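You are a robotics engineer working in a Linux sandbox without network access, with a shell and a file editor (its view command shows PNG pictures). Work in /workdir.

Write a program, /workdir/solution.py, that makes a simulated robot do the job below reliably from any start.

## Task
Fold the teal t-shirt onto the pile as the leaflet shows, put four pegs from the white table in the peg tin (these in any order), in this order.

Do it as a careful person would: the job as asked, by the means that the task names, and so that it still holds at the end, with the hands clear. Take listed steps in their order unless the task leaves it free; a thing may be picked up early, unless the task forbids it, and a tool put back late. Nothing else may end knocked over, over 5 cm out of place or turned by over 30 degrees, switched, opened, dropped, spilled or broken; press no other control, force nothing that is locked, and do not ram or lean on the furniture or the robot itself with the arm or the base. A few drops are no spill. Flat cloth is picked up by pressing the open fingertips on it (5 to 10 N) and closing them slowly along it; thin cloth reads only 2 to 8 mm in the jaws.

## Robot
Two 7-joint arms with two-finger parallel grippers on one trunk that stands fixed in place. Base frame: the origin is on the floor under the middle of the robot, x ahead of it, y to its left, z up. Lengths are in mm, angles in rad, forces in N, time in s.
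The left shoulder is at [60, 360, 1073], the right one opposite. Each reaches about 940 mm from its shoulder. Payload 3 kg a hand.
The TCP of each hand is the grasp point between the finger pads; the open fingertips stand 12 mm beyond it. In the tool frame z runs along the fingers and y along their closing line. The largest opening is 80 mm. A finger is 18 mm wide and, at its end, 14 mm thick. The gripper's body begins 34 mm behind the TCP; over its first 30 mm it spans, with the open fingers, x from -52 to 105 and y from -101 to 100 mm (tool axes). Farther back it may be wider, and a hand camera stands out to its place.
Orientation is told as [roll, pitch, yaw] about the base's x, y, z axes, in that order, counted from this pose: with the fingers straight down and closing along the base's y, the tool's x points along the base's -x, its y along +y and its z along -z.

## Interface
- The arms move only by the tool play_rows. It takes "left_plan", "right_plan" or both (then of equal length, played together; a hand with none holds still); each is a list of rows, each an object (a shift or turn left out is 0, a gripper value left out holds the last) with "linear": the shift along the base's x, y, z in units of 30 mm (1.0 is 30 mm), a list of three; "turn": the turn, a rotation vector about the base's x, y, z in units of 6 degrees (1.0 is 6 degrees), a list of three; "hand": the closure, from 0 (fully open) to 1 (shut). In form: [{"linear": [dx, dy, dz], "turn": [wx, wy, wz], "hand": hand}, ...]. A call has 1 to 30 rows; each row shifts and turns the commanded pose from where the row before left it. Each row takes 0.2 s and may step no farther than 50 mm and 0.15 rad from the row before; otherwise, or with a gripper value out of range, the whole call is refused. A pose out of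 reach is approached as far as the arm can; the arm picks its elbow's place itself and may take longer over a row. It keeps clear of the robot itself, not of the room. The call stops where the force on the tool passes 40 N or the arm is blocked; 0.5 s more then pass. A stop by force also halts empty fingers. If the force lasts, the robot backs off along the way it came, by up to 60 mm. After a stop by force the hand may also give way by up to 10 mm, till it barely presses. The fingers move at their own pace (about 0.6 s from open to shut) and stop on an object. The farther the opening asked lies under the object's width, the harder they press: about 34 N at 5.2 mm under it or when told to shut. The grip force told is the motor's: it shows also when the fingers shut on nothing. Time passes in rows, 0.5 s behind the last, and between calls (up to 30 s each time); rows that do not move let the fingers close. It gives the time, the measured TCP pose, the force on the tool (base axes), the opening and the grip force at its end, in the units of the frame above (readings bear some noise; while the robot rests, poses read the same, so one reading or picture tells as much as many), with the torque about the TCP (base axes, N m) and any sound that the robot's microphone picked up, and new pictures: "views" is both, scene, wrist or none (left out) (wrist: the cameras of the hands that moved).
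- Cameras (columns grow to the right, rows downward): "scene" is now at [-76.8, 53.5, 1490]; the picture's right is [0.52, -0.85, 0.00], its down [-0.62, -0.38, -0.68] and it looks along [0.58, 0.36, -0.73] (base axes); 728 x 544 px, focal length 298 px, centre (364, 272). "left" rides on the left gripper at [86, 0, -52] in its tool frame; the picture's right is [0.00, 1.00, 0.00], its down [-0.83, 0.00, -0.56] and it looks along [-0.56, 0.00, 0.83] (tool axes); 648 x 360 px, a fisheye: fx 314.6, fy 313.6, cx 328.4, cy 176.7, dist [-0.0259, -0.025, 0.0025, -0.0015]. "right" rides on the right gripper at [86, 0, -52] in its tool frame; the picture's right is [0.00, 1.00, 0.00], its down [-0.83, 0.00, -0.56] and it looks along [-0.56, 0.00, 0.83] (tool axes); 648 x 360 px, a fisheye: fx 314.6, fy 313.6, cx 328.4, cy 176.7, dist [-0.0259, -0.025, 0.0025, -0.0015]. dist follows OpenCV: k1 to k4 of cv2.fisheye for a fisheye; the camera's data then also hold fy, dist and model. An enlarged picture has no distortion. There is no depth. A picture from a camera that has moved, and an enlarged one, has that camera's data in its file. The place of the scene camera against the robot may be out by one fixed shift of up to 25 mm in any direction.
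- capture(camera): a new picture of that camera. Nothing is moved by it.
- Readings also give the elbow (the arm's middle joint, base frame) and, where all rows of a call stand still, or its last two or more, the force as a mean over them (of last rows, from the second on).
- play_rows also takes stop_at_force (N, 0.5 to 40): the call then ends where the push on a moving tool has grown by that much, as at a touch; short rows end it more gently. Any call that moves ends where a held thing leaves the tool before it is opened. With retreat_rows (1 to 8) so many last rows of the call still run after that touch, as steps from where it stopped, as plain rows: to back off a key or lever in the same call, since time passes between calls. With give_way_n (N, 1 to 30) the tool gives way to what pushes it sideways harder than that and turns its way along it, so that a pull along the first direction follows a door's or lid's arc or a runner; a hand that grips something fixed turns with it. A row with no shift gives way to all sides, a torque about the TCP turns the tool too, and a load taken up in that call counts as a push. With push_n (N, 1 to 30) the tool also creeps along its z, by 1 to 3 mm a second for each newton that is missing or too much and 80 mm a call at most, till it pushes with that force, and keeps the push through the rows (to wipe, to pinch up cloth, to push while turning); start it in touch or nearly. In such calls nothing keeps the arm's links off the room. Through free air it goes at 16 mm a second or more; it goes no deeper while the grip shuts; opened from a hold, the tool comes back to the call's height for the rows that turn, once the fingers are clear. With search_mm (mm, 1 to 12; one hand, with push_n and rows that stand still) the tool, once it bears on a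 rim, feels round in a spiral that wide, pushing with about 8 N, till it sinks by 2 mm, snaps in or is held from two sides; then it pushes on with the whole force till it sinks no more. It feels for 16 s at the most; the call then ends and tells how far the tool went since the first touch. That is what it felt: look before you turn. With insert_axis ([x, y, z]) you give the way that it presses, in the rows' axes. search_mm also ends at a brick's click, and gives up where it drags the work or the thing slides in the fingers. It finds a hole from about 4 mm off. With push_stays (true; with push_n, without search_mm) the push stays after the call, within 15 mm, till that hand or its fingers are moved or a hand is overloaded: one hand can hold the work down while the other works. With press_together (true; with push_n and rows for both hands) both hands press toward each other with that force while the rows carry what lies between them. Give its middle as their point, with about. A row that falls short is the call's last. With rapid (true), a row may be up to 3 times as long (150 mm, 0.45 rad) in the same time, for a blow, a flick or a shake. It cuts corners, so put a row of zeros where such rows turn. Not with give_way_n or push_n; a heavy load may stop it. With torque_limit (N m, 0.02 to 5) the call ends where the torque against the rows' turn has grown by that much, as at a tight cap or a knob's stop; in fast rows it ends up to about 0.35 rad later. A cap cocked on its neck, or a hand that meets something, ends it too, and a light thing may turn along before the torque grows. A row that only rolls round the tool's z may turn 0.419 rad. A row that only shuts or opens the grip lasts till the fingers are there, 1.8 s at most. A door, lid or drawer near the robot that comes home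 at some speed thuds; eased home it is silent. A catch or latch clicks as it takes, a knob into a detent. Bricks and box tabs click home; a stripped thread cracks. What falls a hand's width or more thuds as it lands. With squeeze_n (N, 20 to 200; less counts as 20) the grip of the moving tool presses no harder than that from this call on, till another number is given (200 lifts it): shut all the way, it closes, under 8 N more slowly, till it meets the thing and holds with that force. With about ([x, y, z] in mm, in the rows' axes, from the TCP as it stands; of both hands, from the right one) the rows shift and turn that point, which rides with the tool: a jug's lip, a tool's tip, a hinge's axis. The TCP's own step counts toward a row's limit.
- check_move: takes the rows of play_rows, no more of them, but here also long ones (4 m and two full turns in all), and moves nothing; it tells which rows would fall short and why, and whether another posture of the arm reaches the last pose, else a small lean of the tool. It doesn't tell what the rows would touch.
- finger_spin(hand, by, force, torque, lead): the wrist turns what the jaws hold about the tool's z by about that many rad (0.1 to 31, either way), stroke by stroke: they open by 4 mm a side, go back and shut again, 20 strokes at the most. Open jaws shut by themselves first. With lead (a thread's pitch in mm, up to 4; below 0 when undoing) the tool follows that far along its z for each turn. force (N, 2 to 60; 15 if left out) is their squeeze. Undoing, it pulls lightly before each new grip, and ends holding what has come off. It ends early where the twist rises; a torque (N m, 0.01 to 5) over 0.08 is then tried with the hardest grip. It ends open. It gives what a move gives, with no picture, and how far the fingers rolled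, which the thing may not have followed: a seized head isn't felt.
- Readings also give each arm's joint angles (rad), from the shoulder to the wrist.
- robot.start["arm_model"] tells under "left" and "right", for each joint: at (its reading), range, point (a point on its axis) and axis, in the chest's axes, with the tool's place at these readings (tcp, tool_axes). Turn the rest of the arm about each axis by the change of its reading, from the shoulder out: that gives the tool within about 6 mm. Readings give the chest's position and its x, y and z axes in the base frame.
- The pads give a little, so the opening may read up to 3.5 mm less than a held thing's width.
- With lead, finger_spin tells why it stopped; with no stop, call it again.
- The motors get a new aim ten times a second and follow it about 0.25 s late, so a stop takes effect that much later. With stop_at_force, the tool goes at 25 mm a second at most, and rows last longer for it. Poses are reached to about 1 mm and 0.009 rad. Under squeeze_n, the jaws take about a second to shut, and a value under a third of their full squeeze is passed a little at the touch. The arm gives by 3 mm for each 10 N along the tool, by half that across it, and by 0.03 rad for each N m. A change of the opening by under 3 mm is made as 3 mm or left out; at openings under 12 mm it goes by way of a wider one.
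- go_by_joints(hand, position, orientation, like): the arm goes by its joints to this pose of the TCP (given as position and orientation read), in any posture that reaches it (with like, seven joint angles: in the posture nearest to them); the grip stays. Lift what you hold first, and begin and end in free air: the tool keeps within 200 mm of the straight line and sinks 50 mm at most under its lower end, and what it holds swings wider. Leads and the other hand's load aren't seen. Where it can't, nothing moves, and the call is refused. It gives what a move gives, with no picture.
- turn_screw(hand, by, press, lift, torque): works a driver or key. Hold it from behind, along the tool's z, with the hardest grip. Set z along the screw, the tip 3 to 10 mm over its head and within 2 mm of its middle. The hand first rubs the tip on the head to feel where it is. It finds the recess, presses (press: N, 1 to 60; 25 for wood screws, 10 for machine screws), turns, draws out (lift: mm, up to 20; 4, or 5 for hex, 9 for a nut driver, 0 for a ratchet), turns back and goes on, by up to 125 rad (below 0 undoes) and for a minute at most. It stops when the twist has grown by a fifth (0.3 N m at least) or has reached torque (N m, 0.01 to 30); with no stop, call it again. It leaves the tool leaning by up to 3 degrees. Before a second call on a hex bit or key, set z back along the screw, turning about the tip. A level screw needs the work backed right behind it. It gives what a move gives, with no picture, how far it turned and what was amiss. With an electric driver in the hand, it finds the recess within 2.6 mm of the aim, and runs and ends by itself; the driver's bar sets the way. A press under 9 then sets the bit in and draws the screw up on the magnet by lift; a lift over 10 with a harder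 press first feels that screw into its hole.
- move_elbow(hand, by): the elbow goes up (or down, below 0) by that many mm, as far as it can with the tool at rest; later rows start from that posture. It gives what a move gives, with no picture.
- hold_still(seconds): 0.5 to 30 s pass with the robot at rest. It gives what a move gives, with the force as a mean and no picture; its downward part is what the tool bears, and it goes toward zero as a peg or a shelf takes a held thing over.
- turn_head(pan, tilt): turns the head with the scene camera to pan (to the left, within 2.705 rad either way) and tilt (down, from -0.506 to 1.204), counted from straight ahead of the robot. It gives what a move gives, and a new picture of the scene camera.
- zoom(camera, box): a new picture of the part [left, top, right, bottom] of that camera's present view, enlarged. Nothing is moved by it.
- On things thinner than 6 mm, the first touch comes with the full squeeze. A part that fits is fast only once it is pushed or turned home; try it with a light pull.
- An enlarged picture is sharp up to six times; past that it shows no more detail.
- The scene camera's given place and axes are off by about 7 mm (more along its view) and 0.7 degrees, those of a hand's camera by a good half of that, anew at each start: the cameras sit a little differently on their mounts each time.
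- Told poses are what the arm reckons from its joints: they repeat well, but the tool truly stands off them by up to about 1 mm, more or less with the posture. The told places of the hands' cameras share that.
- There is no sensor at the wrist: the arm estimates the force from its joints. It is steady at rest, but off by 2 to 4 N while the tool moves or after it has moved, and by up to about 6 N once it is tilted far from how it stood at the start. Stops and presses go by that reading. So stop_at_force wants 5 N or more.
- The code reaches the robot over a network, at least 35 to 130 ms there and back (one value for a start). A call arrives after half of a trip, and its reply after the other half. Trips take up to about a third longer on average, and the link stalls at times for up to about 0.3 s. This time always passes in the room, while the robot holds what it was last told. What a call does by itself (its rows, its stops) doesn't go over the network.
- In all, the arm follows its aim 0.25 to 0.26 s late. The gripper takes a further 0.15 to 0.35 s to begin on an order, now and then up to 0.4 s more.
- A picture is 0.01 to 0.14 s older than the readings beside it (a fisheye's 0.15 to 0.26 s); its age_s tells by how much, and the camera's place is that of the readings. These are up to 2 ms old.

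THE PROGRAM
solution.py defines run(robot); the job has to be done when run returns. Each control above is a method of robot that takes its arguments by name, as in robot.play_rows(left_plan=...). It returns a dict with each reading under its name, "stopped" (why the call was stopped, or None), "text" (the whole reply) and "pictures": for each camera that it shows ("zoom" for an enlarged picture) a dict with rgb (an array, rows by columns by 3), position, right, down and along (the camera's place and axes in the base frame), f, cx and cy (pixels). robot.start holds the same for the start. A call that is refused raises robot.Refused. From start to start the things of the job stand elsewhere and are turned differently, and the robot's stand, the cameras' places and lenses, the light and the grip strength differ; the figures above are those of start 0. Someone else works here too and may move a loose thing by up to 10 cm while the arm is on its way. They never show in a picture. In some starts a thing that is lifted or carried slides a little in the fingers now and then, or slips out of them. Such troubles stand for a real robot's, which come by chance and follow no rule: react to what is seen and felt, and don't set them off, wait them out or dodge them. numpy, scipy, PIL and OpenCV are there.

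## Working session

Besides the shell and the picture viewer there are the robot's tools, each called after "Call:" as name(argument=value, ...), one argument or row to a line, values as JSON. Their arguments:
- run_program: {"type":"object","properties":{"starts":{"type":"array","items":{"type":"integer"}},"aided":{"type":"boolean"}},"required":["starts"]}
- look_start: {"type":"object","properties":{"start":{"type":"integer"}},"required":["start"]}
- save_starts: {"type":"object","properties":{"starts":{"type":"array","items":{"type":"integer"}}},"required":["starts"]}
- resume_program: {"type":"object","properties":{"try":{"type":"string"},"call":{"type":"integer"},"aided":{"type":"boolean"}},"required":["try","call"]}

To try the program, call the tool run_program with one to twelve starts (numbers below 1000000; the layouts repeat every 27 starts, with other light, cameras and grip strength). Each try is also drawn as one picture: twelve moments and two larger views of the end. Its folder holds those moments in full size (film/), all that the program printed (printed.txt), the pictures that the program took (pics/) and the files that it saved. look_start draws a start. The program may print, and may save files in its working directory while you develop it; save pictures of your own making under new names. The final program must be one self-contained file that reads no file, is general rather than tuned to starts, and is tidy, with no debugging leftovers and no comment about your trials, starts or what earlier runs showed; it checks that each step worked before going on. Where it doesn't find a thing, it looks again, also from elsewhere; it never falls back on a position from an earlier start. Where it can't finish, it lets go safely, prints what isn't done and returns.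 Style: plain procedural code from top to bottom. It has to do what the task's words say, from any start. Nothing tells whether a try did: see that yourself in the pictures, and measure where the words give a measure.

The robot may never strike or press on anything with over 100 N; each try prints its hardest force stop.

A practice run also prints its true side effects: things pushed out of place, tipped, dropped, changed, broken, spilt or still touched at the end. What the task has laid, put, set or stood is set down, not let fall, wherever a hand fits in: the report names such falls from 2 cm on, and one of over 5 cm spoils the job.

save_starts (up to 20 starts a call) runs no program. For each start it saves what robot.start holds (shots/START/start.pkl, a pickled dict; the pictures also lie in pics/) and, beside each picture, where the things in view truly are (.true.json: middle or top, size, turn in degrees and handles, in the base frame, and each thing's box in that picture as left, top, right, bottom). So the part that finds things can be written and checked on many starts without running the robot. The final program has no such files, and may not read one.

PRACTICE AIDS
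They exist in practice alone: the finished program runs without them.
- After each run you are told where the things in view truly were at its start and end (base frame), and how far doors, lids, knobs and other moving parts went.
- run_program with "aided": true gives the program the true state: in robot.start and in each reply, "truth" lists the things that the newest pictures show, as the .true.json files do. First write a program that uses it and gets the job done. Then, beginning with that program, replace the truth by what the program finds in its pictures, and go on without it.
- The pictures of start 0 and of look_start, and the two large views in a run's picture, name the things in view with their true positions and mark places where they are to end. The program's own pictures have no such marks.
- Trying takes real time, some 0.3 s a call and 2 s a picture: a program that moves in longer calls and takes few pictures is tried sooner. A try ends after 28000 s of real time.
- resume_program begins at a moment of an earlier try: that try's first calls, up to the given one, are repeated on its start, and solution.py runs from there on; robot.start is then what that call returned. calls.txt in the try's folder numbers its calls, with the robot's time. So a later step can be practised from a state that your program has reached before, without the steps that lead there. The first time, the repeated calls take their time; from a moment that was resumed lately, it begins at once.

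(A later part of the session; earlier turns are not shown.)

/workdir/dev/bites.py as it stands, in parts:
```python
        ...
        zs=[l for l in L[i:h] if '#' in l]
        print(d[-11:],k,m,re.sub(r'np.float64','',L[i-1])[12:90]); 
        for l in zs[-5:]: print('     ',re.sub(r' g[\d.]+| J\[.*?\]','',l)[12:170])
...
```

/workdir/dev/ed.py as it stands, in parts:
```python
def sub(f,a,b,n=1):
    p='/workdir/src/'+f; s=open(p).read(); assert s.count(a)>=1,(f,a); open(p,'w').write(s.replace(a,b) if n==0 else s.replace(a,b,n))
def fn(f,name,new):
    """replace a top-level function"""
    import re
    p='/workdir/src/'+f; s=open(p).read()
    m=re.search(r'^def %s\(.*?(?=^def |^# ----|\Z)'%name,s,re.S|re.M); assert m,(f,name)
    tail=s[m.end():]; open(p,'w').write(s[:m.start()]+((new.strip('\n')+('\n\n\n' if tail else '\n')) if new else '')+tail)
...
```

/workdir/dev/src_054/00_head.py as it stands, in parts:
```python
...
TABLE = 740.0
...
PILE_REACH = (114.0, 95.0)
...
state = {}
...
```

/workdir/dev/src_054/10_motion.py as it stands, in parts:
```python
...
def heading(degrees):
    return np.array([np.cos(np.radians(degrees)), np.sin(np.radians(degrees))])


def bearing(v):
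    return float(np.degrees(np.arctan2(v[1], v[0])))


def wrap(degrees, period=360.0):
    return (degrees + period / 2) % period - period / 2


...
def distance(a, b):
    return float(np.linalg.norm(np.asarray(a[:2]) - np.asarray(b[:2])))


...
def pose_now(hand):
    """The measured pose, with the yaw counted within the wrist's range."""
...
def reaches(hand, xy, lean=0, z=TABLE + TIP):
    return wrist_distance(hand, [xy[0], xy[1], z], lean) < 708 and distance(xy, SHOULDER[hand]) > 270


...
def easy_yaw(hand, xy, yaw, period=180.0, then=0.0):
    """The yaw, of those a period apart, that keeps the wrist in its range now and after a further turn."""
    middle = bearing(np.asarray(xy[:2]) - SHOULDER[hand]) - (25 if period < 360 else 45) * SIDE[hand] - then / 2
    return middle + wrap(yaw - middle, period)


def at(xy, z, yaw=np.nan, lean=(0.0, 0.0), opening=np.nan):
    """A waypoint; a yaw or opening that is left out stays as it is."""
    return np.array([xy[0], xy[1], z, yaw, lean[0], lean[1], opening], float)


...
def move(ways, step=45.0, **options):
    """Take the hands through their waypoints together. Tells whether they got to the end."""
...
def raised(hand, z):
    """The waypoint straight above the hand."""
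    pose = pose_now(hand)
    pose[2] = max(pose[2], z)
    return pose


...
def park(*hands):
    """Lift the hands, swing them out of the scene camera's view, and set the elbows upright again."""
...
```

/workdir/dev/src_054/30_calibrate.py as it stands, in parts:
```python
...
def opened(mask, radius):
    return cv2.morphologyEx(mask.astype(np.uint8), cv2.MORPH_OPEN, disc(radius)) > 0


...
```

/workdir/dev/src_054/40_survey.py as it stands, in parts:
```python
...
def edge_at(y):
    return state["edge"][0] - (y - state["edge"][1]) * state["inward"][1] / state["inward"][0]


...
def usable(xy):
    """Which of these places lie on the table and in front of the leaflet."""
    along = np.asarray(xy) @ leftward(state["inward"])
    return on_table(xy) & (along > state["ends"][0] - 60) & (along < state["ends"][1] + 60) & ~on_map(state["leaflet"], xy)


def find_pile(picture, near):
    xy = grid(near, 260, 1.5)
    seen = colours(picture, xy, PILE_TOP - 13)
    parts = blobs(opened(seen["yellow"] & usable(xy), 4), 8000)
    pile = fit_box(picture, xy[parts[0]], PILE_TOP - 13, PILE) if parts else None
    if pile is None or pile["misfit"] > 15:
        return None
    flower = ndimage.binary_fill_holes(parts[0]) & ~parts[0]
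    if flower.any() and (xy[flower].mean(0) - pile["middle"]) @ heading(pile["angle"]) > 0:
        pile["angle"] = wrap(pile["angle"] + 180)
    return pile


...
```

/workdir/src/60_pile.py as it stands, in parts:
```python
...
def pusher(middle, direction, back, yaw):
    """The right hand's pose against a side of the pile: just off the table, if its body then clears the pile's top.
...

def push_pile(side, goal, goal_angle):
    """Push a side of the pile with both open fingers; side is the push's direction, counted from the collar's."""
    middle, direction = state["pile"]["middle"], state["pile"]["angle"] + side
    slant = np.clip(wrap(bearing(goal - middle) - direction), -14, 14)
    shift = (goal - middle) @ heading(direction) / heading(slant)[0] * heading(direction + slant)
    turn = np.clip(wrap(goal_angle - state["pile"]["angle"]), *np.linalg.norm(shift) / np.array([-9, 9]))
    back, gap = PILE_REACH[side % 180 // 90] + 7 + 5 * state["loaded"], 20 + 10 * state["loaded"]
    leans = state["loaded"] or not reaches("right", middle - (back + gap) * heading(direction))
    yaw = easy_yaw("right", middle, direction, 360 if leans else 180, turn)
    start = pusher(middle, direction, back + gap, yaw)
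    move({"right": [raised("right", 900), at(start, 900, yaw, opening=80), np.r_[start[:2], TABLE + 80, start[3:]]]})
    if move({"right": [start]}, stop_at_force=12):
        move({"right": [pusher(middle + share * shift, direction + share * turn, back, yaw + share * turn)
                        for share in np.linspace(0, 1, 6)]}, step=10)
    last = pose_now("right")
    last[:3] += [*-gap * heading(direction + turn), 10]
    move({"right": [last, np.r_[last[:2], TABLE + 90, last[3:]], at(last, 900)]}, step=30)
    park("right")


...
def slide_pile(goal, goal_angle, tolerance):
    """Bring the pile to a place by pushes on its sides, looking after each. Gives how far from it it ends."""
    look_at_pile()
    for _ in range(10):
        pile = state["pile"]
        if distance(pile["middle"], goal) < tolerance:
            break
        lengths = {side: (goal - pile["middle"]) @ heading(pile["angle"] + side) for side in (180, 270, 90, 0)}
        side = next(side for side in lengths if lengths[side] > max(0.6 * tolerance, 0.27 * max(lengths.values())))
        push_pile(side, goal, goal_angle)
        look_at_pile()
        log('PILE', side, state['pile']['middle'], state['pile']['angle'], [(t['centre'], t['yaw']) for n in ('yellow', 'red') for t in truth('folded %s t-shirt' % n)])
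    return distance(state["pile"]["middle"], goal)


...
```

```bash
cd /workdir; grep -n -A12 "dock" runs/054_start66/log.txt | cut -c1-170 | head -40; grep AFTER runs/054_start66/log.txt; cat runs/054_start66/printed.txt; cat src/50_pegs.py
```

```text
189:[439s 1641r] dock [660.0, -120.0] -7.8 180
190-[445s 1644r] #259 l [680, 134, 900, -91, 0, -12] F[0.9, 0.6, -0.5] o34.5 g0.2 r [673, -108, 901, 89, 0, 12] F[-1.3, 0.0, -1.2] o33.8 g0.0 
191-[447s 1646r] #260 l [676, 81, 850, -91, 0, -12] F[1.5, 2.0, 0.4] o34.5 g0.1 r [673, -56, 850, 89, 0, 12] F[1.2, 0.3, -0.7] o33.8 g0.1 
192-[449s 1649r] #261 l [676, 83, 790, -91, 0, -12] F[-0.3, 2.9, 0.6] o31.5 g0.0 r [674, -57, 789, 88, 0, 12] F[1.0, 0.2, 1.0] o33.8 g0.1 
193-[450s 1665r] #262 l [678, 83, 763, -92, 0, -12] F[-1.0, 2.5, 4.4] o31.5 g0.1 r [675, -57, 763, 88, 0, 12] F[-0.9, -1.1, 5.4] o30.6 g0.0 
194-[455s 1712r] #263 l [679, 272, 762, -91, 0, -12] F[0.2, -0.6, 8.0] o31.5 g0.0 r [676, 132, 762, 89, 0, 12] F[0.2, -4.9, 7.3] o30.6 g0.1 
195-[456s 1720r] #264 l [677, 274, 876, -91, -1, -12] F[2.0, 1.1, -0.7] o31.5 g0.0 r [675, 133, 875, 89, 0, 12] F[-0.7, -0.5, -3.2] o30.6 g0.0 
196-[462s 1723r] #265 l [390, 600, 1100, 0, 0, 0] F[2.0, 1.9, -0.6] o31.5 g0.1 r [390, -600, 1100, 0, 0, 0] F[-0.4, -0.6, -0.3] o30.6 g0.1 
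197:[462s 1726r] dock [660.0, -120.0] -7.8 0
198-[468s 1730r] #269 r [894, -410, 820, 153, 17, -1] F[-0.7, -0.7, -0.7] o79.6 g0.2 
199-[471s 1732r] #270 r [894, -410, 767, 153, 17, -1] F[-1.4, 0.1, -0.7] o79.6 g0.0 
200-[478s 1741r] #271 r [733, -227, 757, 172, 0, 0] F[-0.6, -1.7, -1.8] o79.6 g0.2 
201-[480s 1742r] #272 r [753, -230, 900, 172, 0, 0] F[0.6, -0.5, -1.1] o79.6 g0.0 
202-[485s 1745r] #273 r [390, -599, 1101, 0, 0, 0] F[1.8, 0.0, -1.8] o79.6 g0.1 
203-[489s 1752r] #279 l [662, 220, 1130, 0, -12, 0] F[0.0, 1.2, -1.4] o31.5 g0.1 r [663, -220, 1131, 0, -12, 0] F[-0.2, -0.5, -2.0] o79.6 g0.1 
204-[493s 1757r] #282 l [662, 560, 1132, 0, -12, 0] F[0.6, 1.4, 1.0] o31.5 g0.0 r [662, -559, 1132, 0, -12, 0] F[-0.2, 0.0, -1.3] o79.6 g0.1 
205-[496s 1761r] #285 l [391, 600, 1100, 0, 0, 0] F[1.0, 1.9, -0.5] o31.5 g0.1 r [390, -601, 1099, 0, 0, 0] F[0.2, -1.5, -0.4] o79.6 g0.0 
206-[496s 1762r] AFTER shirt_onto_pile hem [869.0, 0.0] edge [529.0, 0.0] home [768.2, -345.1] -27.0 pile [768.2, -345.5] -27.0
207-[496s 1763r] NOTE 13 None
208-[496s 1763r] DUMP state.pkl 286
209-[501s 1768r] #291 l [608, 452, 879, 8, 0, 0] F[1.0, 1.0, -0.3] o80.0 g0.0 
[496s 1762r] AFTER shirt_onto_pile hem [869.0, 0.0] edge [529.0, 0.0] home [768.2, -345.1] -27.0 pile [768.2, -345.5] -27.0
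[645s 1916r] AFTER pegs_into_tin hem [869.0, 0.0] edge [529.0, 0.0] home [768.2, -345.1] -27.0 pile [768.2, -345.5] -27.0
The shirt is not folded onto the pile: the pile is not in view.

# ---------------------------------------------------------------- pegs

def holds_peg(hand):
    return 5 < reading(hand, "opening") < 26


def pick_peg(hand, peg, lean=0.0):
    """Take a peg across its middle, with the fingers leaning along it by that angle."""
    for _ in range(3):
        yaw = easy_yaw(hand, peg["middle"], peg["angle"])
        move({hand: [raised(hand, 880), at(peg["middle"], 880, yaw, opening=80)]})
        close = find_pegs(photo(hand), grid(peg["middle"], 150, 1.0), 1.0)
        close = [other for other in close if other["free"]]
        if not close:
            state["passed_over"].append(peg["middle"])
            return False
        expected, peg = peg, min(close, key=lambda other: distance(other["middle"], peg["middle"]))
        if distance(peg["middle"], expected["middle"]) < 15:
            break
    yaw = easy_yaw(hand, peg["middle"], peg["angle"])
    leaning = lean * heading(yaw)
    move({hand: [at(peg["middle"], TABLE + 50, yaw, leaning, 40)]})
    if move({hand: [at(peg["middle"], TABLE + 16, yaw, leaning)]}, stop_at_force=15):
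        set_jaws([hand], 0, squeeze_n=40)
    move({hand: [raised(hand, PEG_CARRY)]}, step=25)
    if not holds_peg(hand):
        set_jaws([hand], 60)
    return holds_peg(hand)


def worth_a_try(peg):
    """Whether the hand's camera has not already looked twice in vain for this peg."""
    return sum(distance(peg["middle"], place) < 20 for place in state["passed_over"]) < 2


def carry_peg(hand, pose):
    """Carry the peg to above its place, as low as the things on the way allow."""
    start = pose_now(hand)
    way = start[:2] + np.linspace(0, 1, 40)[:, None] * (pose[:2] - start[:2])
    height = on_map(state["heights"], way).max()
    move({hand: [raised(hand, height), np.r_[pose[:2], max(height, pose[2]), pose[3:]], pose]}, step=35)
    return holds_peg(hand)


def set_peg_down(hand, floor, highest):
    """Lower the peg till it rests, and let go unless it rests too high."""
    pose = pose_now(hand)
    move({hand: [np.r_[pose[:2], floor + 16, pose[3:]]]}, stop_at_force=7)
    rests = reading(hand, "position")[2] < highest
    if rests:
        set_jaws([hand], 30)
    move({hand: [raised(hand, 830)]}, step=20)
    return rests


def shift_peg(hand, peg, spot):
    """Lay a peg on another spot of the table."""
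    if pick_peg(hand, peg) and carry_peg(hand, at(spot, PEG_CARRY, easy_yaw(hand, spot, bearing(spot - SHOULDER[hand])))):
        set_peg_down(hand, TABLE, np.inf)


def peg_into_tin(peg, count):
    """Lay a peg in the tin; the pegs go side by side in two layers."""
    def place():
        outward = unit(state["tin"]["middle"] - SHOULDER["left"])
        spot = state["tin"]["middle"] - 6 * outward + (13 if count % 2 else -13) * leftward(outward)
        pose = with_reach("left", at(spot, TABLE + 30, bearing(outward)))
        pose[2] = TABLE + 70
        return pose

    if not pick_peg("left", peg, min(22, np.linalg.norm(place()[4:6]))):
        return False
    for attempt in range(3):
        if not carry_peg("left", place()):
            return False
        if set_peg_down("left", TABLE + 4, TABLE + 52 + 20 * attempt):
            return True
        state["tin"] = locate("tin", "red", find_tin, survey()[0])
    return False


def free_spot(allowed, near):
    """The allowed spot with room for a peg and the fingers that is nearest to a place."""
    for room in (75, 60, 48):
        spots = MAP[allowed & (state["room"] > room)]
        if len(spots):
            return spots[np.argmin(np.linalg.norm(spots - near, axis=1))]
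    return None


def hand_over_spot(peg):
    return free_spot(in_reach("left", MAP) & in_reach("right", MAP), peg["middle"])


def clear_pegs(area, hands=HANDS):
    """Move the pegs that can be taken out of an area of the map, to the tin's side where they can get there."""
    state["passed_over"] = []
    for _ in range(12):
        pegs = [peg for peg in survey(hands)[1] if peg["free"] and worth_a_try(peg) and on_map(area, peg["middle"])
                and any(reaches(hand, peg["middle"], 10) for hand in hands)]
        if not pegs:
            return
        peg = max(pegs, key=lambda other: other["middle"][1])
        spots = {hand: free_spot(in_reach(hand, MAP) & ~area, [500, 450 * SIDE[hand]]) for hand in hands}
        hand = next((hand for hand in hands if spots[hand] is not None), None)
        if hand is None:
            return
        if not reaches(hand, peg["middle"], 10):
            hand = HANDS[hand == "left"]
            spots[hand] = hand_over_spot(peg)
        if spots[hand] is None:
            return
        shift_peg(hand, peg, spots[hand])


def loose_pegs(expected):
    """The pegs on the table; if some are expected and the scene camera shows none, they are sought from above."""
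    seen, pegs = survey()
    state["tin"] = locate("tin", "red", find_tin, seen)

    def whole(found):
        return [peg for peg in found if peg["misfit"] < 12 and worth_a_try(peg) and not within(peg["middle"], state["tin"], TIN)]

    if expected and not whole(pegs):
        pegs = [peg for picture in views_from_above() for peg in find_pegs(picture, MAP, MAP_STEP) if peg["free"]]
    return whole(pegs)


def pegs_into_tin():
    """Put the pegs in the tin; those on the far side of the table are first laid within the left hand's reach."""
    count, state["passed_over"] = 0, []
    for _ in range(20):
        pegs = loose_pegs(count < 4)
        if not pegs:
            break
        peg = max(pegs, key=lambda other: other["middle"][1])
        if reaches("left", peg["middle"], 15):
            count += peg_into_tin(peg, count)
        elif reaches("right", peg["middle"], 25) and hand_over_spot(peg) is not None:
            shift_peg("right", peg, hand_over_spot(peg))
        else:
            break
    if count < 4 or pegs:
        raise GiveUp("%d were laid in it and %d are seen on the table" % (count, len(pegs)))
```

```bash
cd /workdir/dev; cat > /tmp/e.py <<'EOF'
from ed import *
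fn('60_pile.py','push_pile','''def push_toward(goal, side):
    """The way and length of the push on a side that brings the pile nearest to a place and leaves it on the table;
    side is the push's direction, counted from the collar's."""
    middle, direction = state["pile"]["middle"], state["pile"]["angle"] + side
    slant = np.clip(wrap(bearing(goal - middle) - direction), -14, 14)
    way = heading(direction + slant)
    room = max(5, middle[0] - edge_at(middle[1]) - 105) / max(-way[0], 0.01)
    return way, min((goal - middle) @ heading(direction) / heading(slant)[0], room)


def push_pile(side, goal, goal_angle):
    """Push a side of the pile with both open fingers."""
    middle, direction = state["pile"]["middle"], state["pile"]["angle"] + side
    way, length = push_toward(goal, side)
    turn = np.clip(wrap(goal_angle - state["pile"]["angle"]), -length / 9, length / 9)
    back, gap = PILE_REACH[side % 180 // 90] + 7 + 5 * state["loaded"], 20 + 10 * state["loaded"]
    leans = state["loaded"] or not reaches("right", middle - (back + gap) * heading(direction))
    yaw = easy_yaw("right", middle, direction, 360 if leans else 180, turn)
    for gap in (gap, gap + 25):
        start = pusher(middle, direction, back + gap, yaw)
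        move({"right": [raised("right", 900), at(start, 900, yaw, opening=80), np.r_[start[:2], TABLE + 80, start[3:]]]})
        if move({"right": [start]}, stop_at_force=12):
            move({"right": [pusher(middle + share * length * way, direction + share * turn, back, yaw + share * turn)
                            for share in np.linspace(0, 1, 6)]}, step=10)
            break
    last = pose_now("right")
    state["pile"] = dict(state["pile"], middle=last[:2] + back * heading(direction + turn))
    last[:3] += [*-gap * heading(direction + turn), 10]
    move({"right": [last, np.r_[last[:2], TABLE + 90, last[3:]], at(last, 900)]}, step=30)
    park("right")
''')
sub('60_pile.py','''    for _ in range(10):
        pile = state["pile"]
        if distance(pile["middle"], goal) < tolerance:
            break
        lengths = {side: (goal - pile["middle"]) @ heading(pile["angle"] + side) for side in (180, 270, 90, 0)}
        side = next(side for side in lengths if lengths[side] > max(0.6 * tolerance, 0.27 * max(lengths.values())))
''','''    for _ in range(14):
        if distance(state["pile"]["middle"], goal) < tolerance:
            break
        lengths = {side: push_toward(goal, side)[1] for side in (180, 270, 90, 0)}
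        side = next((side for side in lengths if lengths[side] > max(0.6 * tolerance, 0.27 * max(lengths.values()))), 0)
''')
sub('40_survey.py','opened(seen["yellow"] & usable(xy), 4), 8000','opened(seen["yellow"] & (usable(xy) | usable(xy + 40 * state["inward"])), 4), 8000')
EOF
PYTHONPATH=. python3 /tmp/e.py; grep -E "flap|width|ONPILE|MISFIT" ../runs/054_start60/log.txt | cut -c1-200; grep NOTE ../runs/054_start60/log.txt | cut -c1-120;  python3 notes.py '054_start60' 260 '1,45' 6
```

```text
[329s 1164r] flap 66.4 3.2
[350s 1233r] flap 95.0 337.6
[373s 1295r] flap 49.6 5.9
[402s 1380r] flap 98.6 335.7
[414s 1424r] width [192, 199, 202, 202, 200, 200, 192, 186, 178, 170, 162, 150, 144]
[844s 2946r] flap 59.3 8.9
[863s 2999r] flap 114.0 310.3
[884s 3054r] flap 51.8 6.5
[918s 3142r] flap 109.0 335.7
[929s 3181r] width [198, 199, 196, 196, 196, 194, 188, 184, 176, 168, 162, 158, 148]
[1104s 3622r] ONPILE edges [6.0, 9.0, -22.0, 6.0] bulges [0.0, 1.0, 0.0, 1.0] askew 0.3 bare 12.0 creased 7.8 blunt 26.2 flower 4211
[1104s 3622r] MISFIT 156.9
[99s 122r] NOTE 1 0 ends None
[167s 543r] NOTE 2 0 hem None
[256s 967r] NOTE 3 [613.7, -96.9, 180.5] 7.5 lr [-6, 2, 0, 0, -5] None
[271s 993r] NOTE 4 [615.8, -96.8, 180.5] 7.3 lr [-4, 2, 2, 1, -4] None
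[295s 1070r] NOTE 5 [616.1, -97.9, 180.5] 6.9 lr [-4, 2, 3, 3, -5] None
[319s 1142r] NOTE 6 [615.9, -96.2, 180.1] 6.8 lr [-3, 2, 2, 1, -6] None
[340s 1204r] NOTE 7 [615.9, -96.2, 180.1] [93, 101, 117, 135, 187, 197, 149] None
[360s 1270r] NOTE 8 [615.9, -96.2, 180.1] [93, 103, 101, 97, 91, 83, 77] None
[382s 1323r] NOTE 9 [615.9, -96.2, 180.1] [106, 112, 120, 134, 172, 198, 138] None
[414s 1424r] NOTE 10 [615.9, -96.2, 180.1] [102, 102, 100, 96, 88, 82, 72] None
[414s 1431r] NOTE 11 0 ends None
[482s 1757r] NOTE 12 0 ends None
[551s 2079r] NOTE 13 0 ends None
[623s 2329r] NOTE 14 0 tips None
[680s 2526r] NOTE 15 0 hem None
[771s 2796r] NOTE 16 [611.2, -77.3, 181.8] 6.0 lr [0, 1, 0, 0, 0] None
[786s 2818r] NOTE 17 [611.5, -77.2, 181.9] 6.0 lr [0, 1, 0, 0, -1] None
[810s 2867r] NOTE 18 [611.3, -75.6, 181.5] 4.3 lr [-1, 0, -1, 0, 0] None
[834s 2925r] NOTE 19 [612.4, -74.4, 181.0] 4.0 lr [0, 2, 0, 0, 0] None
[853s 2976r] NOTE 20 [612.4, -74.4, 181.0] [95, 103, 110, 125, 206, 210, 146] None
[874s 3036r] NOTE 21 [612.4, -74.4, 181.0] [95, 98, 99, 98, 95, 91, 82] None
[894s 3078r] NOTE 22 [612.4, -74.4, 181.0] [111, 120, 125, 146, 185, 210, 147] None
[929s 3181r] NOTE 23 [612.4, -74.4, 181.0] [105, 100, 98, 94, 87, 78, 75] None
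[947s 3227r] NOTE 24 0 81.8 45.9 None
[959s 3269r] NOTE 25 0 229.8 192.1 29.0 None
[1034s 3384r] NOTE 26 0 None
[1104s 3622r] NOTE 29 None
[1140s 3718r] NOTE 30 None
```

View /tmp/t.png

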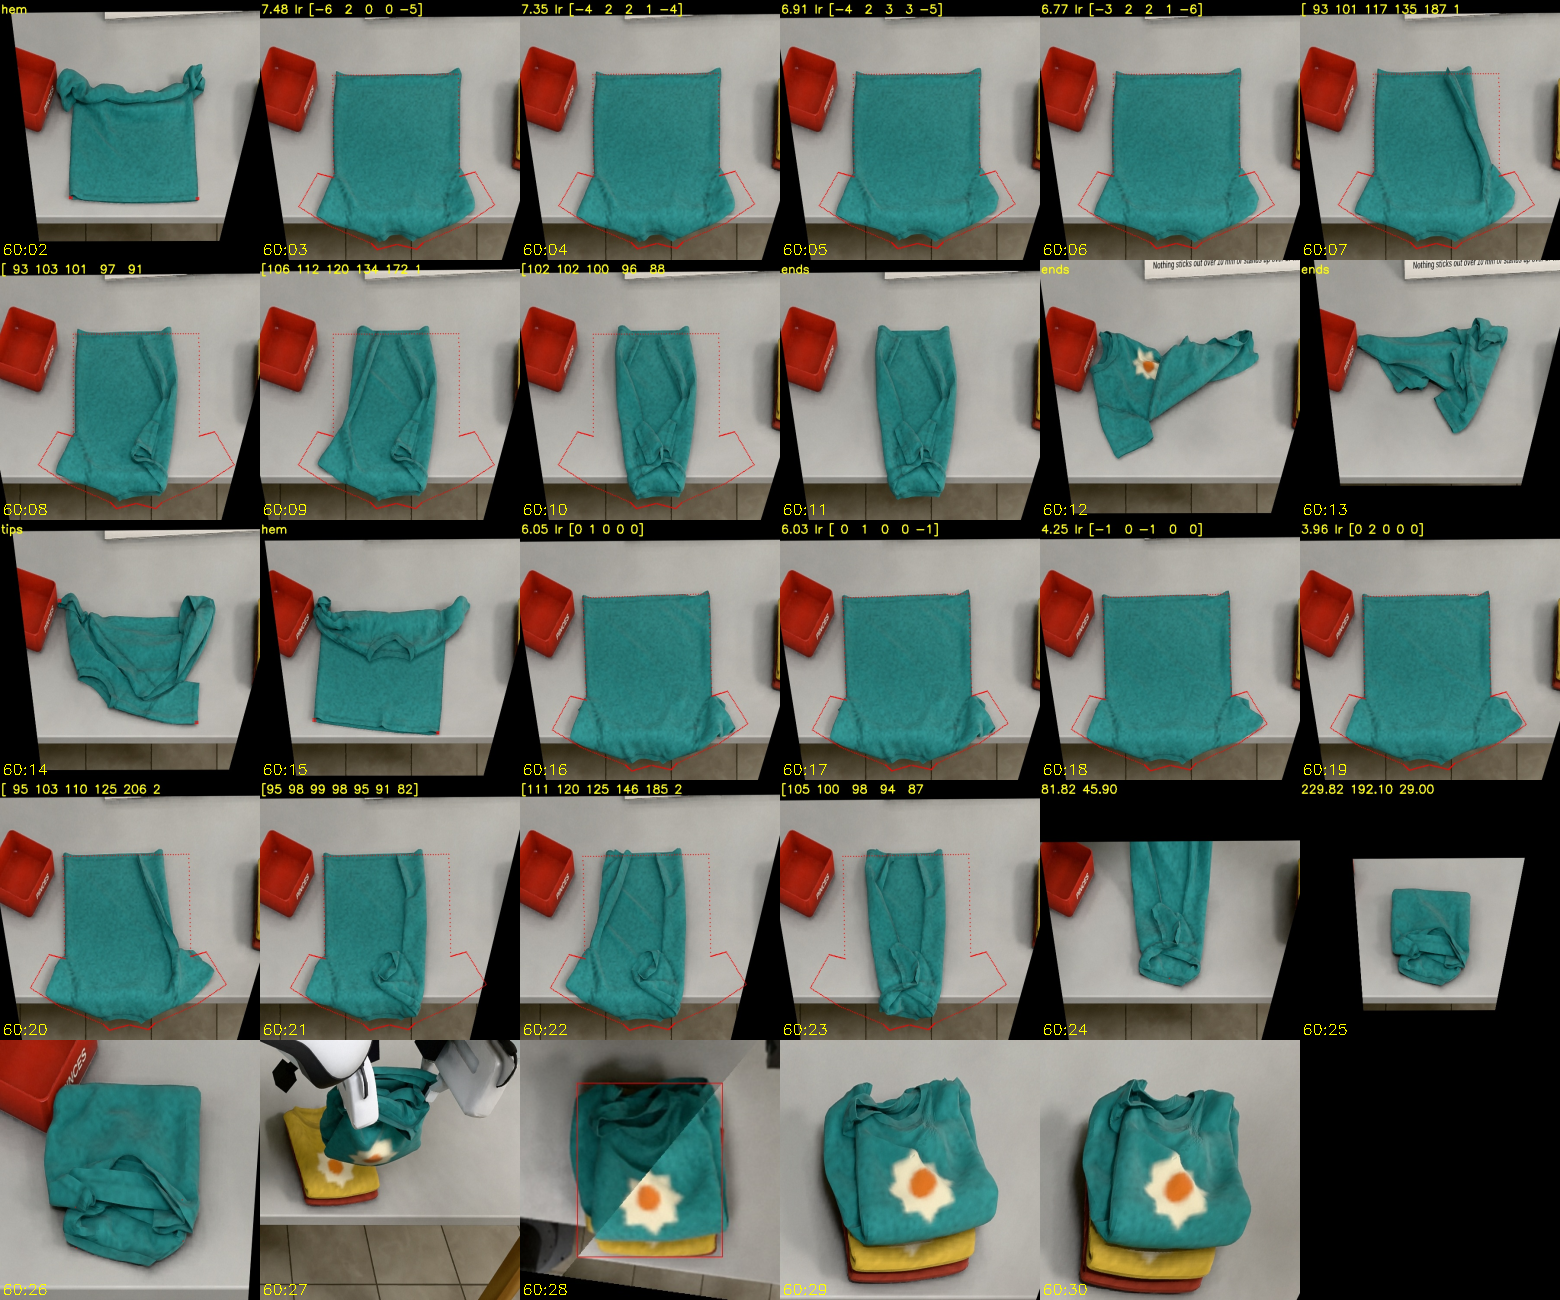

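```bash
cd /workdir/runs; for d in 054* 051*; do echo "== $d $(grep -m1 AFTER $d/log.txt | sed 's/.*hem/hem/; s/home.*//')"; grep -E "flap|width|ONPILE|MISFIT" $d/log.txt | sed 's/^\[[0-9]*s [0-9]*r\] //' | awk '/flap/{printf "(%d,%d) ",$2+90,$3; next} /width/{gsub(",","");printf "W %s %s %s %s %s %s %s\n",$2,$4,$6,$8,$10,$12,$14; next} /MISFIT/{print "     MISFIT",$2; next} {print "    ",$0}'; done | cut -c1-170
```

```text
== 054_start55 hem [796.0, 20.0] edge [381.0, 0.0] 
(139,16) (219,296) (151,8) (223,294) W [183 181 178 173 171 170 178]
     ONPILE edges [-10.0, -3.6, -0.6, -4.6] bulges [0.0, 0.6, 0.6, 1.6] askew 4.5 bare 6.7 creased 0.6 blunt 16.1 flower 5215
     MISFIT 73.3
== 054_start56 hem [783.0, -70.0] edge [383.0, 0.0] 
(144,12) (209,314) (150,4) (193,332) W [184 191 184 184 170 162 148]
     ONPILE edges [-4.0, -3.0, -4.0, 0.4] bulges [2.0, 0.0, 0.0, 2.6] askew 1.2 bare 10.1 creased 0.6 blunt 12.3 flower 5559
     MISFIT 106.4
(154,14) (215,303) (149,4) (230,296) W [172 180 182 180 182 182 176]
     ONPILE edges [1.0, 4.0, -9.0, -6.0] bulges [0.0, 1.0, 1.0, 1.0] askew 0.2 bare 8.0 creased 1.5 blunt 16.3 flower 4929
     MISFIT 83.9
== 054_start57 hem [831.0, 0.0] edge [431.0, 0.0] 
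(153,20) (220,293) (142,5) (232,308) W [170 173 173 173 171 172 171]
     ONPILE edges [-5.0, -4.0, -7.0, -10.0] bulges [0.0, 1.0, 0.0, 3.0] askew 1.1 bare 3.2 creased 2.6 blunt 12.0 flower 5476
     MISFIT 63.6
== 054_start60 hem [829.0, -80.0] edge [479.0, 0.0] 
(156,3) (185,337) (139,5) (188,335) W [192 202 200 192 178 162 144]
(149,8) (204,310) (141,6) (199,335) W [198 196 196 188 176 162 148]
     ONPILE edges [6.0, 9.0, -22.0, 6.0] bulges [0.0, 1.0, 0.0, 1.0] askew 0.3 bare 12.0 creased 7.8 blunt 26.2 flower 4211
     MISFIT 156.9
== 054_start62 hem [831.0, -80.0] edge [431.0, 0.0] 
(151,12) (220,282) (142,9) (223,301) W [176 179 181 179 179 180 182]
     MISFIT inf
(150,7) (223,300) (138,10) (193,332) W [192 196 191 184 176 166 157]
     MISFIT inf
== 054_start63 hem [808.0, 0.0] edge [383.0, 0.0] 
(153,21) (205,313) (152,17) (228,282) W [170 179 176 171 173 173 168]
     ONPILE edges [-17.0, -13.0, 1.0, -0.6] bulges [5.0, 3.0, 0.0, 0.6] askew 6.0 bare 8.2 creased 0.4 blunt 15.8 flower 5081
     MISFIT 89.5
== 054_start66 hem [869.0, 0.0] edge [529.0, 0.0] 
(145,9) (216,302) (154,11) (182,328) W [174 184 186 186 180 168 162]
== 054_start68 hem [783.0, 0.0] edge [383.0, 0.0] 
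(151,18) (220,300) (145,8) (227,299) W [180 189 189 188 186 189 187]
     ONPILE edges [-15.0, 3.4, -2.0, -3.0] bulges [1.0, 2.6, 0.0, 1.0] askew 8.2 bare 6.6 creased 3.6 blunt 6.6 flower 4999
     MISFIT 78.9
== 054_start73 hem [783.0, 40.0] edge [383.0, 0.0] 
(152,18) (226,292) (147,10) (231,298) W [174 179 176 174 174 176 176]
     ONPILE edges [-7.0, -5.0, -5.0, -5.6] bulges [1.0, 2.0, 0.0, 0.6] askew 6.8 bare 6.8 creased 1.3 blunt 9.2 flower 4920
     MISFIT 71.8
== 054_start76 hem [869.0, 0.0] edge [479.0, 0.0] 
(151,9) (216,301) (154,12) (223,284) W [172 176 180 178 181 180 179]
     ONPILE edges [16.0, 1.0, -21.0, -7.0] bulges [0.0, 1.0, 0.0, 0.0] askew 4.9 bare 4.8 creased 1.2 blunt 9.9 flower 4947
     MISFIT 110.5
(144,16) (215,289) (150,27) (178,323) W [159 170 177 179 176 173 162]
     ONPILE edges [-13.2, -18.0, 9.0, -9.0] bulges [6.2, 1.0, 2.0, 2.0] askew 5.9 bare 10.8 creased 0.9 blunt 36.1 flower 5229
     MISFIT 163.9
== 054_start77 hem [862.9, 0.0] edge [527.9, 0.0] 
(151,12) (228,296) (147,1) (229,304) W [180 182 182 178 174 164 156]
     ONPILE edges [12.2, -2.0, -16.6, 9.4] bulges [8.8, 0.0, 1.6, 2.6] askew 4.3 bare 10.7 creased 0.4 blunt 15.4 flower 4509
     MISFIT 112.3
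== 054_start79 hem [785.0, 0.0] edge [335.0, 0.0] 
(150,16) (213,299) (149,11) (234,291) W [176 180 178 176 176 174 174]
     ONPILE edges [4.0, -3.0, -10.0, -1.0] bulges [1.0, 1.0, 0.0, 0.0] askew 0.6 bare 5.4 creased 1.1 blunt 12.7 flower 4922
     MISFIT 67.0
== 051_start27 
== 051_start28 
== 051_start32 hem [806.0, 0.0] edge [381.0, 0.0] 
(153,13) (214,299) (144,5) (224,294) W [164 170 172 170 172 172 172]
     ONPILE edges [-4.0, -9.0, -11.0, -8.2] bulges [0.0, 3.0, 0.0, 2.2] askew 2.5 bare 3.9 creased 1.1
     MISFIT 78.2
== 051_start33 hem [829.0, -80.0] edge [479.0, 0.0] 
(145,10) (220,298) (151,5) (223,302) W [177 182 181 178 176 174 168]
     ONPILE edges [6.0, 2.8, -17.0, -4.0] bulges [0.0, 4.2, 0.0, 0.0] askew 4.8 bare 7.3 creased 1.6
     MISFIT 89.5
== 051_start37 hem [788.0, -40.0] edge [383.0, 0.0] 
(147,10) (225,297) (147,11) (231,295) W [176 178 172 172 174 178 182]
     ONPILE edges [-4.0, -1.0, -9.0, -9.0] bulges [3.0, 2.0, 0.0, 0.0] askew 5.4 bare 6.0 creased 0.9
     MISFIT 66.2
== 051_start38 hem [783.0, 0.0] edge [383.0, 0.0] 
(151,16) (230,291) (144,4) (232,303) W [174 182 186 184 182 184 182]
     ONPILE edges [-8.0, -1.0, -12.0, 0.0] bulges [5.0, 2.0, 0.0, 0.0] askew 4.0 bare 5.5 creased 1.1
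     MISFIT 90.9
== 051_start39 hem [869.0, 0.0] edge [529.0, 0.0] 
(154,14) (222,292) (144,6) (230,305) W [176 179 182 182 176 174 168]
     ONPILE edges [11.0, 1.0, -14.0, 1.4] bulges [1.0, 1.0, 1.0, 0.6] askew 8.7 bare 8.3 creased 5.3
     MISFIT 106.0
(151,13) (223,291) (146,13) (219,300) W [166 178 182 180 176 174 168]
     MISFIT inf
== 051_start44 hem [832.0, 0.0] edge [432.0, 0.0] 
(138,13) (210,309) (157,4) (187,335) W [186 194 198 198 189 180 166]
     ONPILE edges [11.0, 8.4, -26.0, -5.0] bulges [6.0, 3.6, 0.0, 0.0] askew 1.9 bare 9.8 creased 0.1
     MISFIT 136.8
(145,13) (226,292) (136,30) (147,4) (225,304) W [184 188 184 184 180 178 172]
     ONPILE edges [-6.0, -4.0, -9.2, -19.0] bulges [2.0, 0.0, 3.2, 1.0] askew 0.7 bare 9.3 creased 0.9
     MISFIT 104.5
== 051_start47 hem [746.0, 60.0] edge [381.0, 0.0] 
(155,18) (218,296) (139,5) (228,302) W [170 174 172 172 172 172 175]
     ONPILE edges [6.0, -7.6, -17.0, -7.0] bulges [1.0, 2.6, 1.0, 2.0] askew 6.9 bare 5.4 creased 2.7
     MISFIT 89.5
== 051_start50 
== 051_start51 hem [696.7, 20.0] edge [381.9, 0.0] 
(151,12) (226,293) (150,10) (220,302) W [176 184 187 186 182 172 164]
     ONPILE edges [11.8, 8.4, -32.0, -9.2] bulges [5.2, 1.6, 1.0, 2.2] askew 1.9 bare 9.0 creased 1.2
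     MISFIT 168.4
(150,10) (220,289) (150,7) (216,310) W [178 186 191 192 189 189 154]
     ONPILE edges [3.0, 6.0, -17.0, 3.0] bulges [1.0, 1.0, 0.0, 1.0] askew 0.0 bare 6.1 creased 3.1
     MISFIT 89.5
== 051_start53 hem [833.0, 0.0] edge [433.0, 0.0] 
(145,10) (194,331) (152,16) (217,296) W [177 182 180 174 170 170 166]
     ONPILE edges [-14.2, -7.6, -5.0, -3.6] bulges [6.2, 1.6, 0.0, 2.6] askew 1.9 bare 9.3 creased 1.3
     MISFIT 103.7
(151,14) (212,296) (140,4) (194,341) W [184 185 184 175 167 158 151]
     ONPILE edges [0.4, -8.0, -18.6, 0.0] bulges [0.6, 0.0, 0.6, 0.0] askew 8.9 bare 7.1 creased 1.4
     MISFIT 97.9
```

```bash
cd /workdir/runs; for d in 054* 051* 052* 053*; do echo "== $d"; grep -E "edges|dock" $d/log.txt | sed 's/^\[[0-9]*s [0-9]*r\] //; s/np.float64//g; s/\([0-9]\.[0-9]\)[0-9]*/\1/g' | cut -c1-70; done; diff ../dev/src_052/85_stack.py ../src/85_stack.py | head -40; cat ../dev/pile2.py
```

```text
== 054_start55
dock [560.0, -290.0] -1.6 0
edges {'left': (4.4), 'right': (-2.3)} length 237.1
ONPILE edges [-10.0, -3.6, -0.6, -4.6] bulges [0.0, 0.6, 0.6, 1.6] ask
== 054_start56
dock [530.0, -290.0] -10.3 90
dock [530.0, -290.0] -10.3 0
edges {'left': -10, 'right': (12.0)} length 221.2
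ONPILE edges [-4.0, -3.0, -4.0, 0.4] bulges [2.0, 0.0, 0.0, 2.6] askew
dock [530.0, -290.0] -10.5 90
dock [530.0, -290.0] -10.5 0
edges {'left': (5.9), 'right': (-0.5)} length 223.6
ONPILE edges [1.0, 4.0, -9.0, -6.0] bulges [0.0, 1.0, 1.0, 1.0] askew 
== 054_start57
dock [560.0, -280.0] -2.9 30
dock [560.0, -280.0] -2.9 0
edges {'left': (3.7), 'right': (-4.7)} length 226.8
ONPILE edges [-5.0, -4.0, -7.0, -10.0] bulges [0.0, 1.0, 0.0, 3.0] ask
== 054_start60
dock [610.0, -250.0] 5.0 150
dock [610.0, -250.0] 5.0 0
edges {'left': (2.1), 'right': (9.5)} length 213.8
ONPILE edges [6.0, 9.0, -22.0, 6.0] bulges [0.0, 1.0, 0.0, 1.0] askew 
== 054_start62
dock [550.0, -290.0] -2.2 90
dock [550.0, -290.0] -2.2 0
dock [550.0, -290.0] -1.8 90
dock [550.0, -290.0] -1.8 0
== 054_start63
dock [520.0, -320.0] -1.7 0
edges {'left': (3.6), 'right': -10} length 230.1
ONPILE edges [-17.0, -13.0, 1.0, -0.6] bulges [5.0, 3.0, 0.0, 0.6] ask
== 054_start66
dock [660.0, -120.0] -7.8 180
dock [660.0, -120.0] -7.8 0
== 054_start68
dock [570.0, -300.0] 5.0 0
edges {'left': (5.5), 'right': (-2.5)} length 234.1
ONPILE edges [-15.0, 3.4, -2.0, -3.0] bulges [1.0, 2.6, 0.0, 1.0] aske
== 054_start73
dock [520.0, -280.0] -13.2 0
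edges {'left': (4.1), 'right': (-2.3)} length 234.4
ONPILE edges [-7.0, -5.0, -5.0, -5.6] bulges [1.0, 2.0, 0.0, 0.6] aske
== 054_start76
dock [600.0, -260.0] 3.2 30
dock [600.0, -260.0] 3.2 0
edges {'left': (-0.2), 'right': (4.0)} length 222.0
ONPILE edges [16.0, 1.0, -21.0, -7.0] bulges [0.0, 1.0, 0.0, 0.0] aske
dock [600.0, -260.0] 3.2 30
dock [600.0, -260.0] 3.2 0
edges {'left': (-8.8), 'right': (6.4)} length 237.9
ONPILE edges [-13.2, -18.0, 9.0, -9.0] bulges [6.2, 1.0, 2.0, 2.0] ask
== 054_start77
dock [660.0, -200.0] 8.0 120
dock [660.0, -200.0] 8.0 0
edges {'left': (8.1), 'right': (2.2)} length 221.3
ONPILE edges [12.2, -2.0, -16.6, 9.4] bulges [8.8, 0.0, 1.6, 2.6] aske
== 054_start79
dock [470.0, -400.0] 5.0 0
edges {'left': (4.0), 'right': (3.9)} length 226.0
ONPILE edges [4.0, -3.0, -10.0, -1.0] bulges [1.0, 1.0, 0.0, 0.0] aske
== 051_start27
== 051_start28
== 051_start32
dock [520.0, -310.0] -7.6 0
edges {'left': (4.1), 'right': (0.8)} length 234.8
ONPILE edges [-4.0, -9.0, -11.0, -8.2] bulges [0.0, 3.0, 0.0, 2.2] ask
== 051_start33
dock [610.0, -250.0] 5.0 120
dock [610.0, -250.0] 5.0 0
edges {'left': (3.6), 'right': (-1.0)} length 231.7
ONPILE edges [6.0, 2.8, -17.0, -4.0] bulges [0.0, 4.2, 0.0, 0.0] askew
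== 051_start37
dock [540.0, -330.0] 5.0 0
edges {'left': (4.0), 'right': (-5.3)} length 232.7
ONPILE edges [-4.0, -1.0, -9.0, -9.0] bulges [3.0, 2.0, 0.0, 0.0] aske
== 051_start38
dock [590.0, -370.0] 27.0 0
edges {'left': (5.8), 'right': (-6.0)} length 233.3
ONPILE edges [-8.0, -1.0, -12.0, 0.0] bulges [5.0, 2.0, 0.0, 0.0] aske
== 051_start39
dock [660.0, -120.0] -7.8 180
dock [660.0, -120.0] -7.8 0
edges {'left': (4.0), 'right': (-3.1)} length 225.2
ONPILE edges [11.0, 1.0, -14.0, 1.4] bulges [1.0, 1.0, 1.0, 0.6] askew
dock [650.0, -160.0] -3.8 120
dock [650.0, -160.0] -3.8 0
edges {'left': (5.9), 'right': (5.6)} length 222.6
== 051_start44
dock [570.0, -330.0] 13.0 0
edges {'left': (1.9), 'right': (4.0)} length 234.0
ONPILE edges [11.0, 8.4, -26.0, -5.0] bulges [6.0, 3.6, 0.0, 0.0] aske
dock [560.0, -320.0] 6.0 0
edges {'left': (3.5), 'right': -15} length 229.7
ONPILE edges [-6.0, -4.0, -9.2, -19.0] bulges [2.0, 0.0, 3.2, 1.0] ask
== 051_start47
dock [580.0, -260.0] -2.7 0
edges {'left': (4.1), 'right': (-5.2)} length 226.6
ONPILE edges [6.0, -7.6, -17.0, -7.0] bulges [1.0, 2.6, 1.0, 2.0] aske
== 051_start50
== 051_start51
dock [600.0, -280.0] 9.0 0
edges {'left': (9.5), 'right': (5.8)} length 226.3
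ONPILE edges [11.8, 8.4, -32.0, -9.2] bulges [5.2, 1.6, 1.0, 2.2] aske
dock [600.0, -270.0] 5.0 0
edges {'left': (3.5), 'right': (7.7)} length 231.2
ONPILE edges [3.0, 6.0, -17.0, 3.0] bulges [1.0, 1.0, 0.0, 1.0] askew 
== 051_start53
dock [620.0, -340.0] 27.0 0
edges {'left': (4.0), 'right': -15} length 233.1
ONPILE edges [-14.2, -7.6, -5.0, -3.6] bulges [6.2, 1.6, 0.0, 2.6] ask
dock [620.0, -340.0] 27.0 0
edges {'left': (-12.9), 'right': (12.0)} length 234.8
ONPILE edges [0.4, -8.0, -18.6, 0.0] bulges [0.6, 0.0, 0.6, 0.0] askew
== 052_start33
== 053_start33
33c33
<     edges = {hand: max(-15, points[np.abs(points[:, 1] - 75 * SIDE[hand]) < 3, 0].min(initial=12)) for hand in HANDS}
---
>     edges = {hand: max(-10, points[np.abs(points[:, 1] - 75 * SIDE[hand]) < 3, 0].min(initial=12)) for hand in HANDS}
42c42
<     if not move_pair([over_pile(-150, 155), over_pile(-100, 135), over_pile(-20, 95), over_pile(53, 42, -12)], 30):
---
>     if not move_pair([over_pile(-150, 155), over_pile(-100, 135), over_pile(-20, 95), over_pile(48, 42, -12)], 30):
45,46c45,46
<     move({hand: [over_pile(along, z)[hand] for along, z in ((53, 35), (103, 35), (133, 55))] for hand in HANDS}, step=10)
<     move({hand: [over_pile(133, z, 0, 240)[hand] for z in (130, 220)] for hand in HANDS}, step=30)
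---
>     move({hand: [over_pile(along, z)[hand] for along, z in ((48, 35), (100, 35), (130, 55))] for hand in HANDS}, step=10)
>     move({hand: [over_pile(130, z, 0, 240)[hand] for z in (130, 220)] for hand in HANDS}, step=30)
54c54
<     for place in (on_pile(88, 55), on_pile(72), on_pile(88, -55)):
---
>     for place in (on_pile(85, 55), on_pile(69), on_pile(85, -55)):
80c80
<     flower = largest(opened(light & ~teal & hull(np.argwhere(teal), teal.shape), 4))
---
>     flower = ndimage.binary_fill_holes(largest(opened(light & ~teal & hull(np.argwhere(teal), teal.shape), 4)))
99,100c99,102
<     log('ONPILE edges', edges, 'bulges', bulges, 'askew', askew, 'bare', 100 * bare, 'creased', 100 * creased)
<     return max(np.abs(edges).max() / 19, np.abs(edges[:2] + edges[2:]).max() / 22, bulges.max() / 10, askew / 15, bare / 0.09, creased / 0.05)
---
>     blunt = max((reach[i] + reach[i + 1]) / np.sqrt(2) - np.max(points @ heading(45 + 90 * i)) for i in (1, 2))
>     log('ONPILE edges', edges, 'bulges', bulges, 'askew', askew, 'bare', 100 * bare, 'creased', 100 * creased, 'blunt', blunt, 'flower', len(flower))
>     return max(np.abs(edges).max() / 19, np.abs(edges[:2] + edges[2:]).max() / 22, bulges.max() / 10, askew / 15,
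>                bare / 0.095, blunt / 22, creased / 0.05, 3300 / len(flower))
from lib import *
S=int(sys.argv[2]); rows=[]
for p in sys.argv[1].split(','):
  for d in sorted(glob.glob('/workdir/runs/'+p)):
    for f in sorted(glob.glob(d+'/pile*.pkl')):
        k=int(f[-6:-4]); ims=[]
        for j in (k-5,k-2,k-1,k,k+1):
            im=cv2.imread(d+'/note%02d.jpg'%j)[...,::-1]
            if j==k-5: im=im[40:560,170:430]
            if j==k-1: im=im[100:550,100:500]
            if j==k-2: im=im[60:560,110:490]
            if j==k: im=im[20:-20,40:-40]
            if j==k+1: im=im[40:560,90:510]
            im=cv2.resize(im,(S*im.shape[1]//im.shape[0],S),interpolation=cv2.INTER_AREA).copy(); cv2.putText(im,d.split('start')[-1]+':%d'%j,(2,S-6),0,0.5,(255,255,0),1); ims.append(im)
        rows.append(np.hstack(ims))
show(rows,int(sys.argv[3]) if len(sys.argv)>3 else 2)
```

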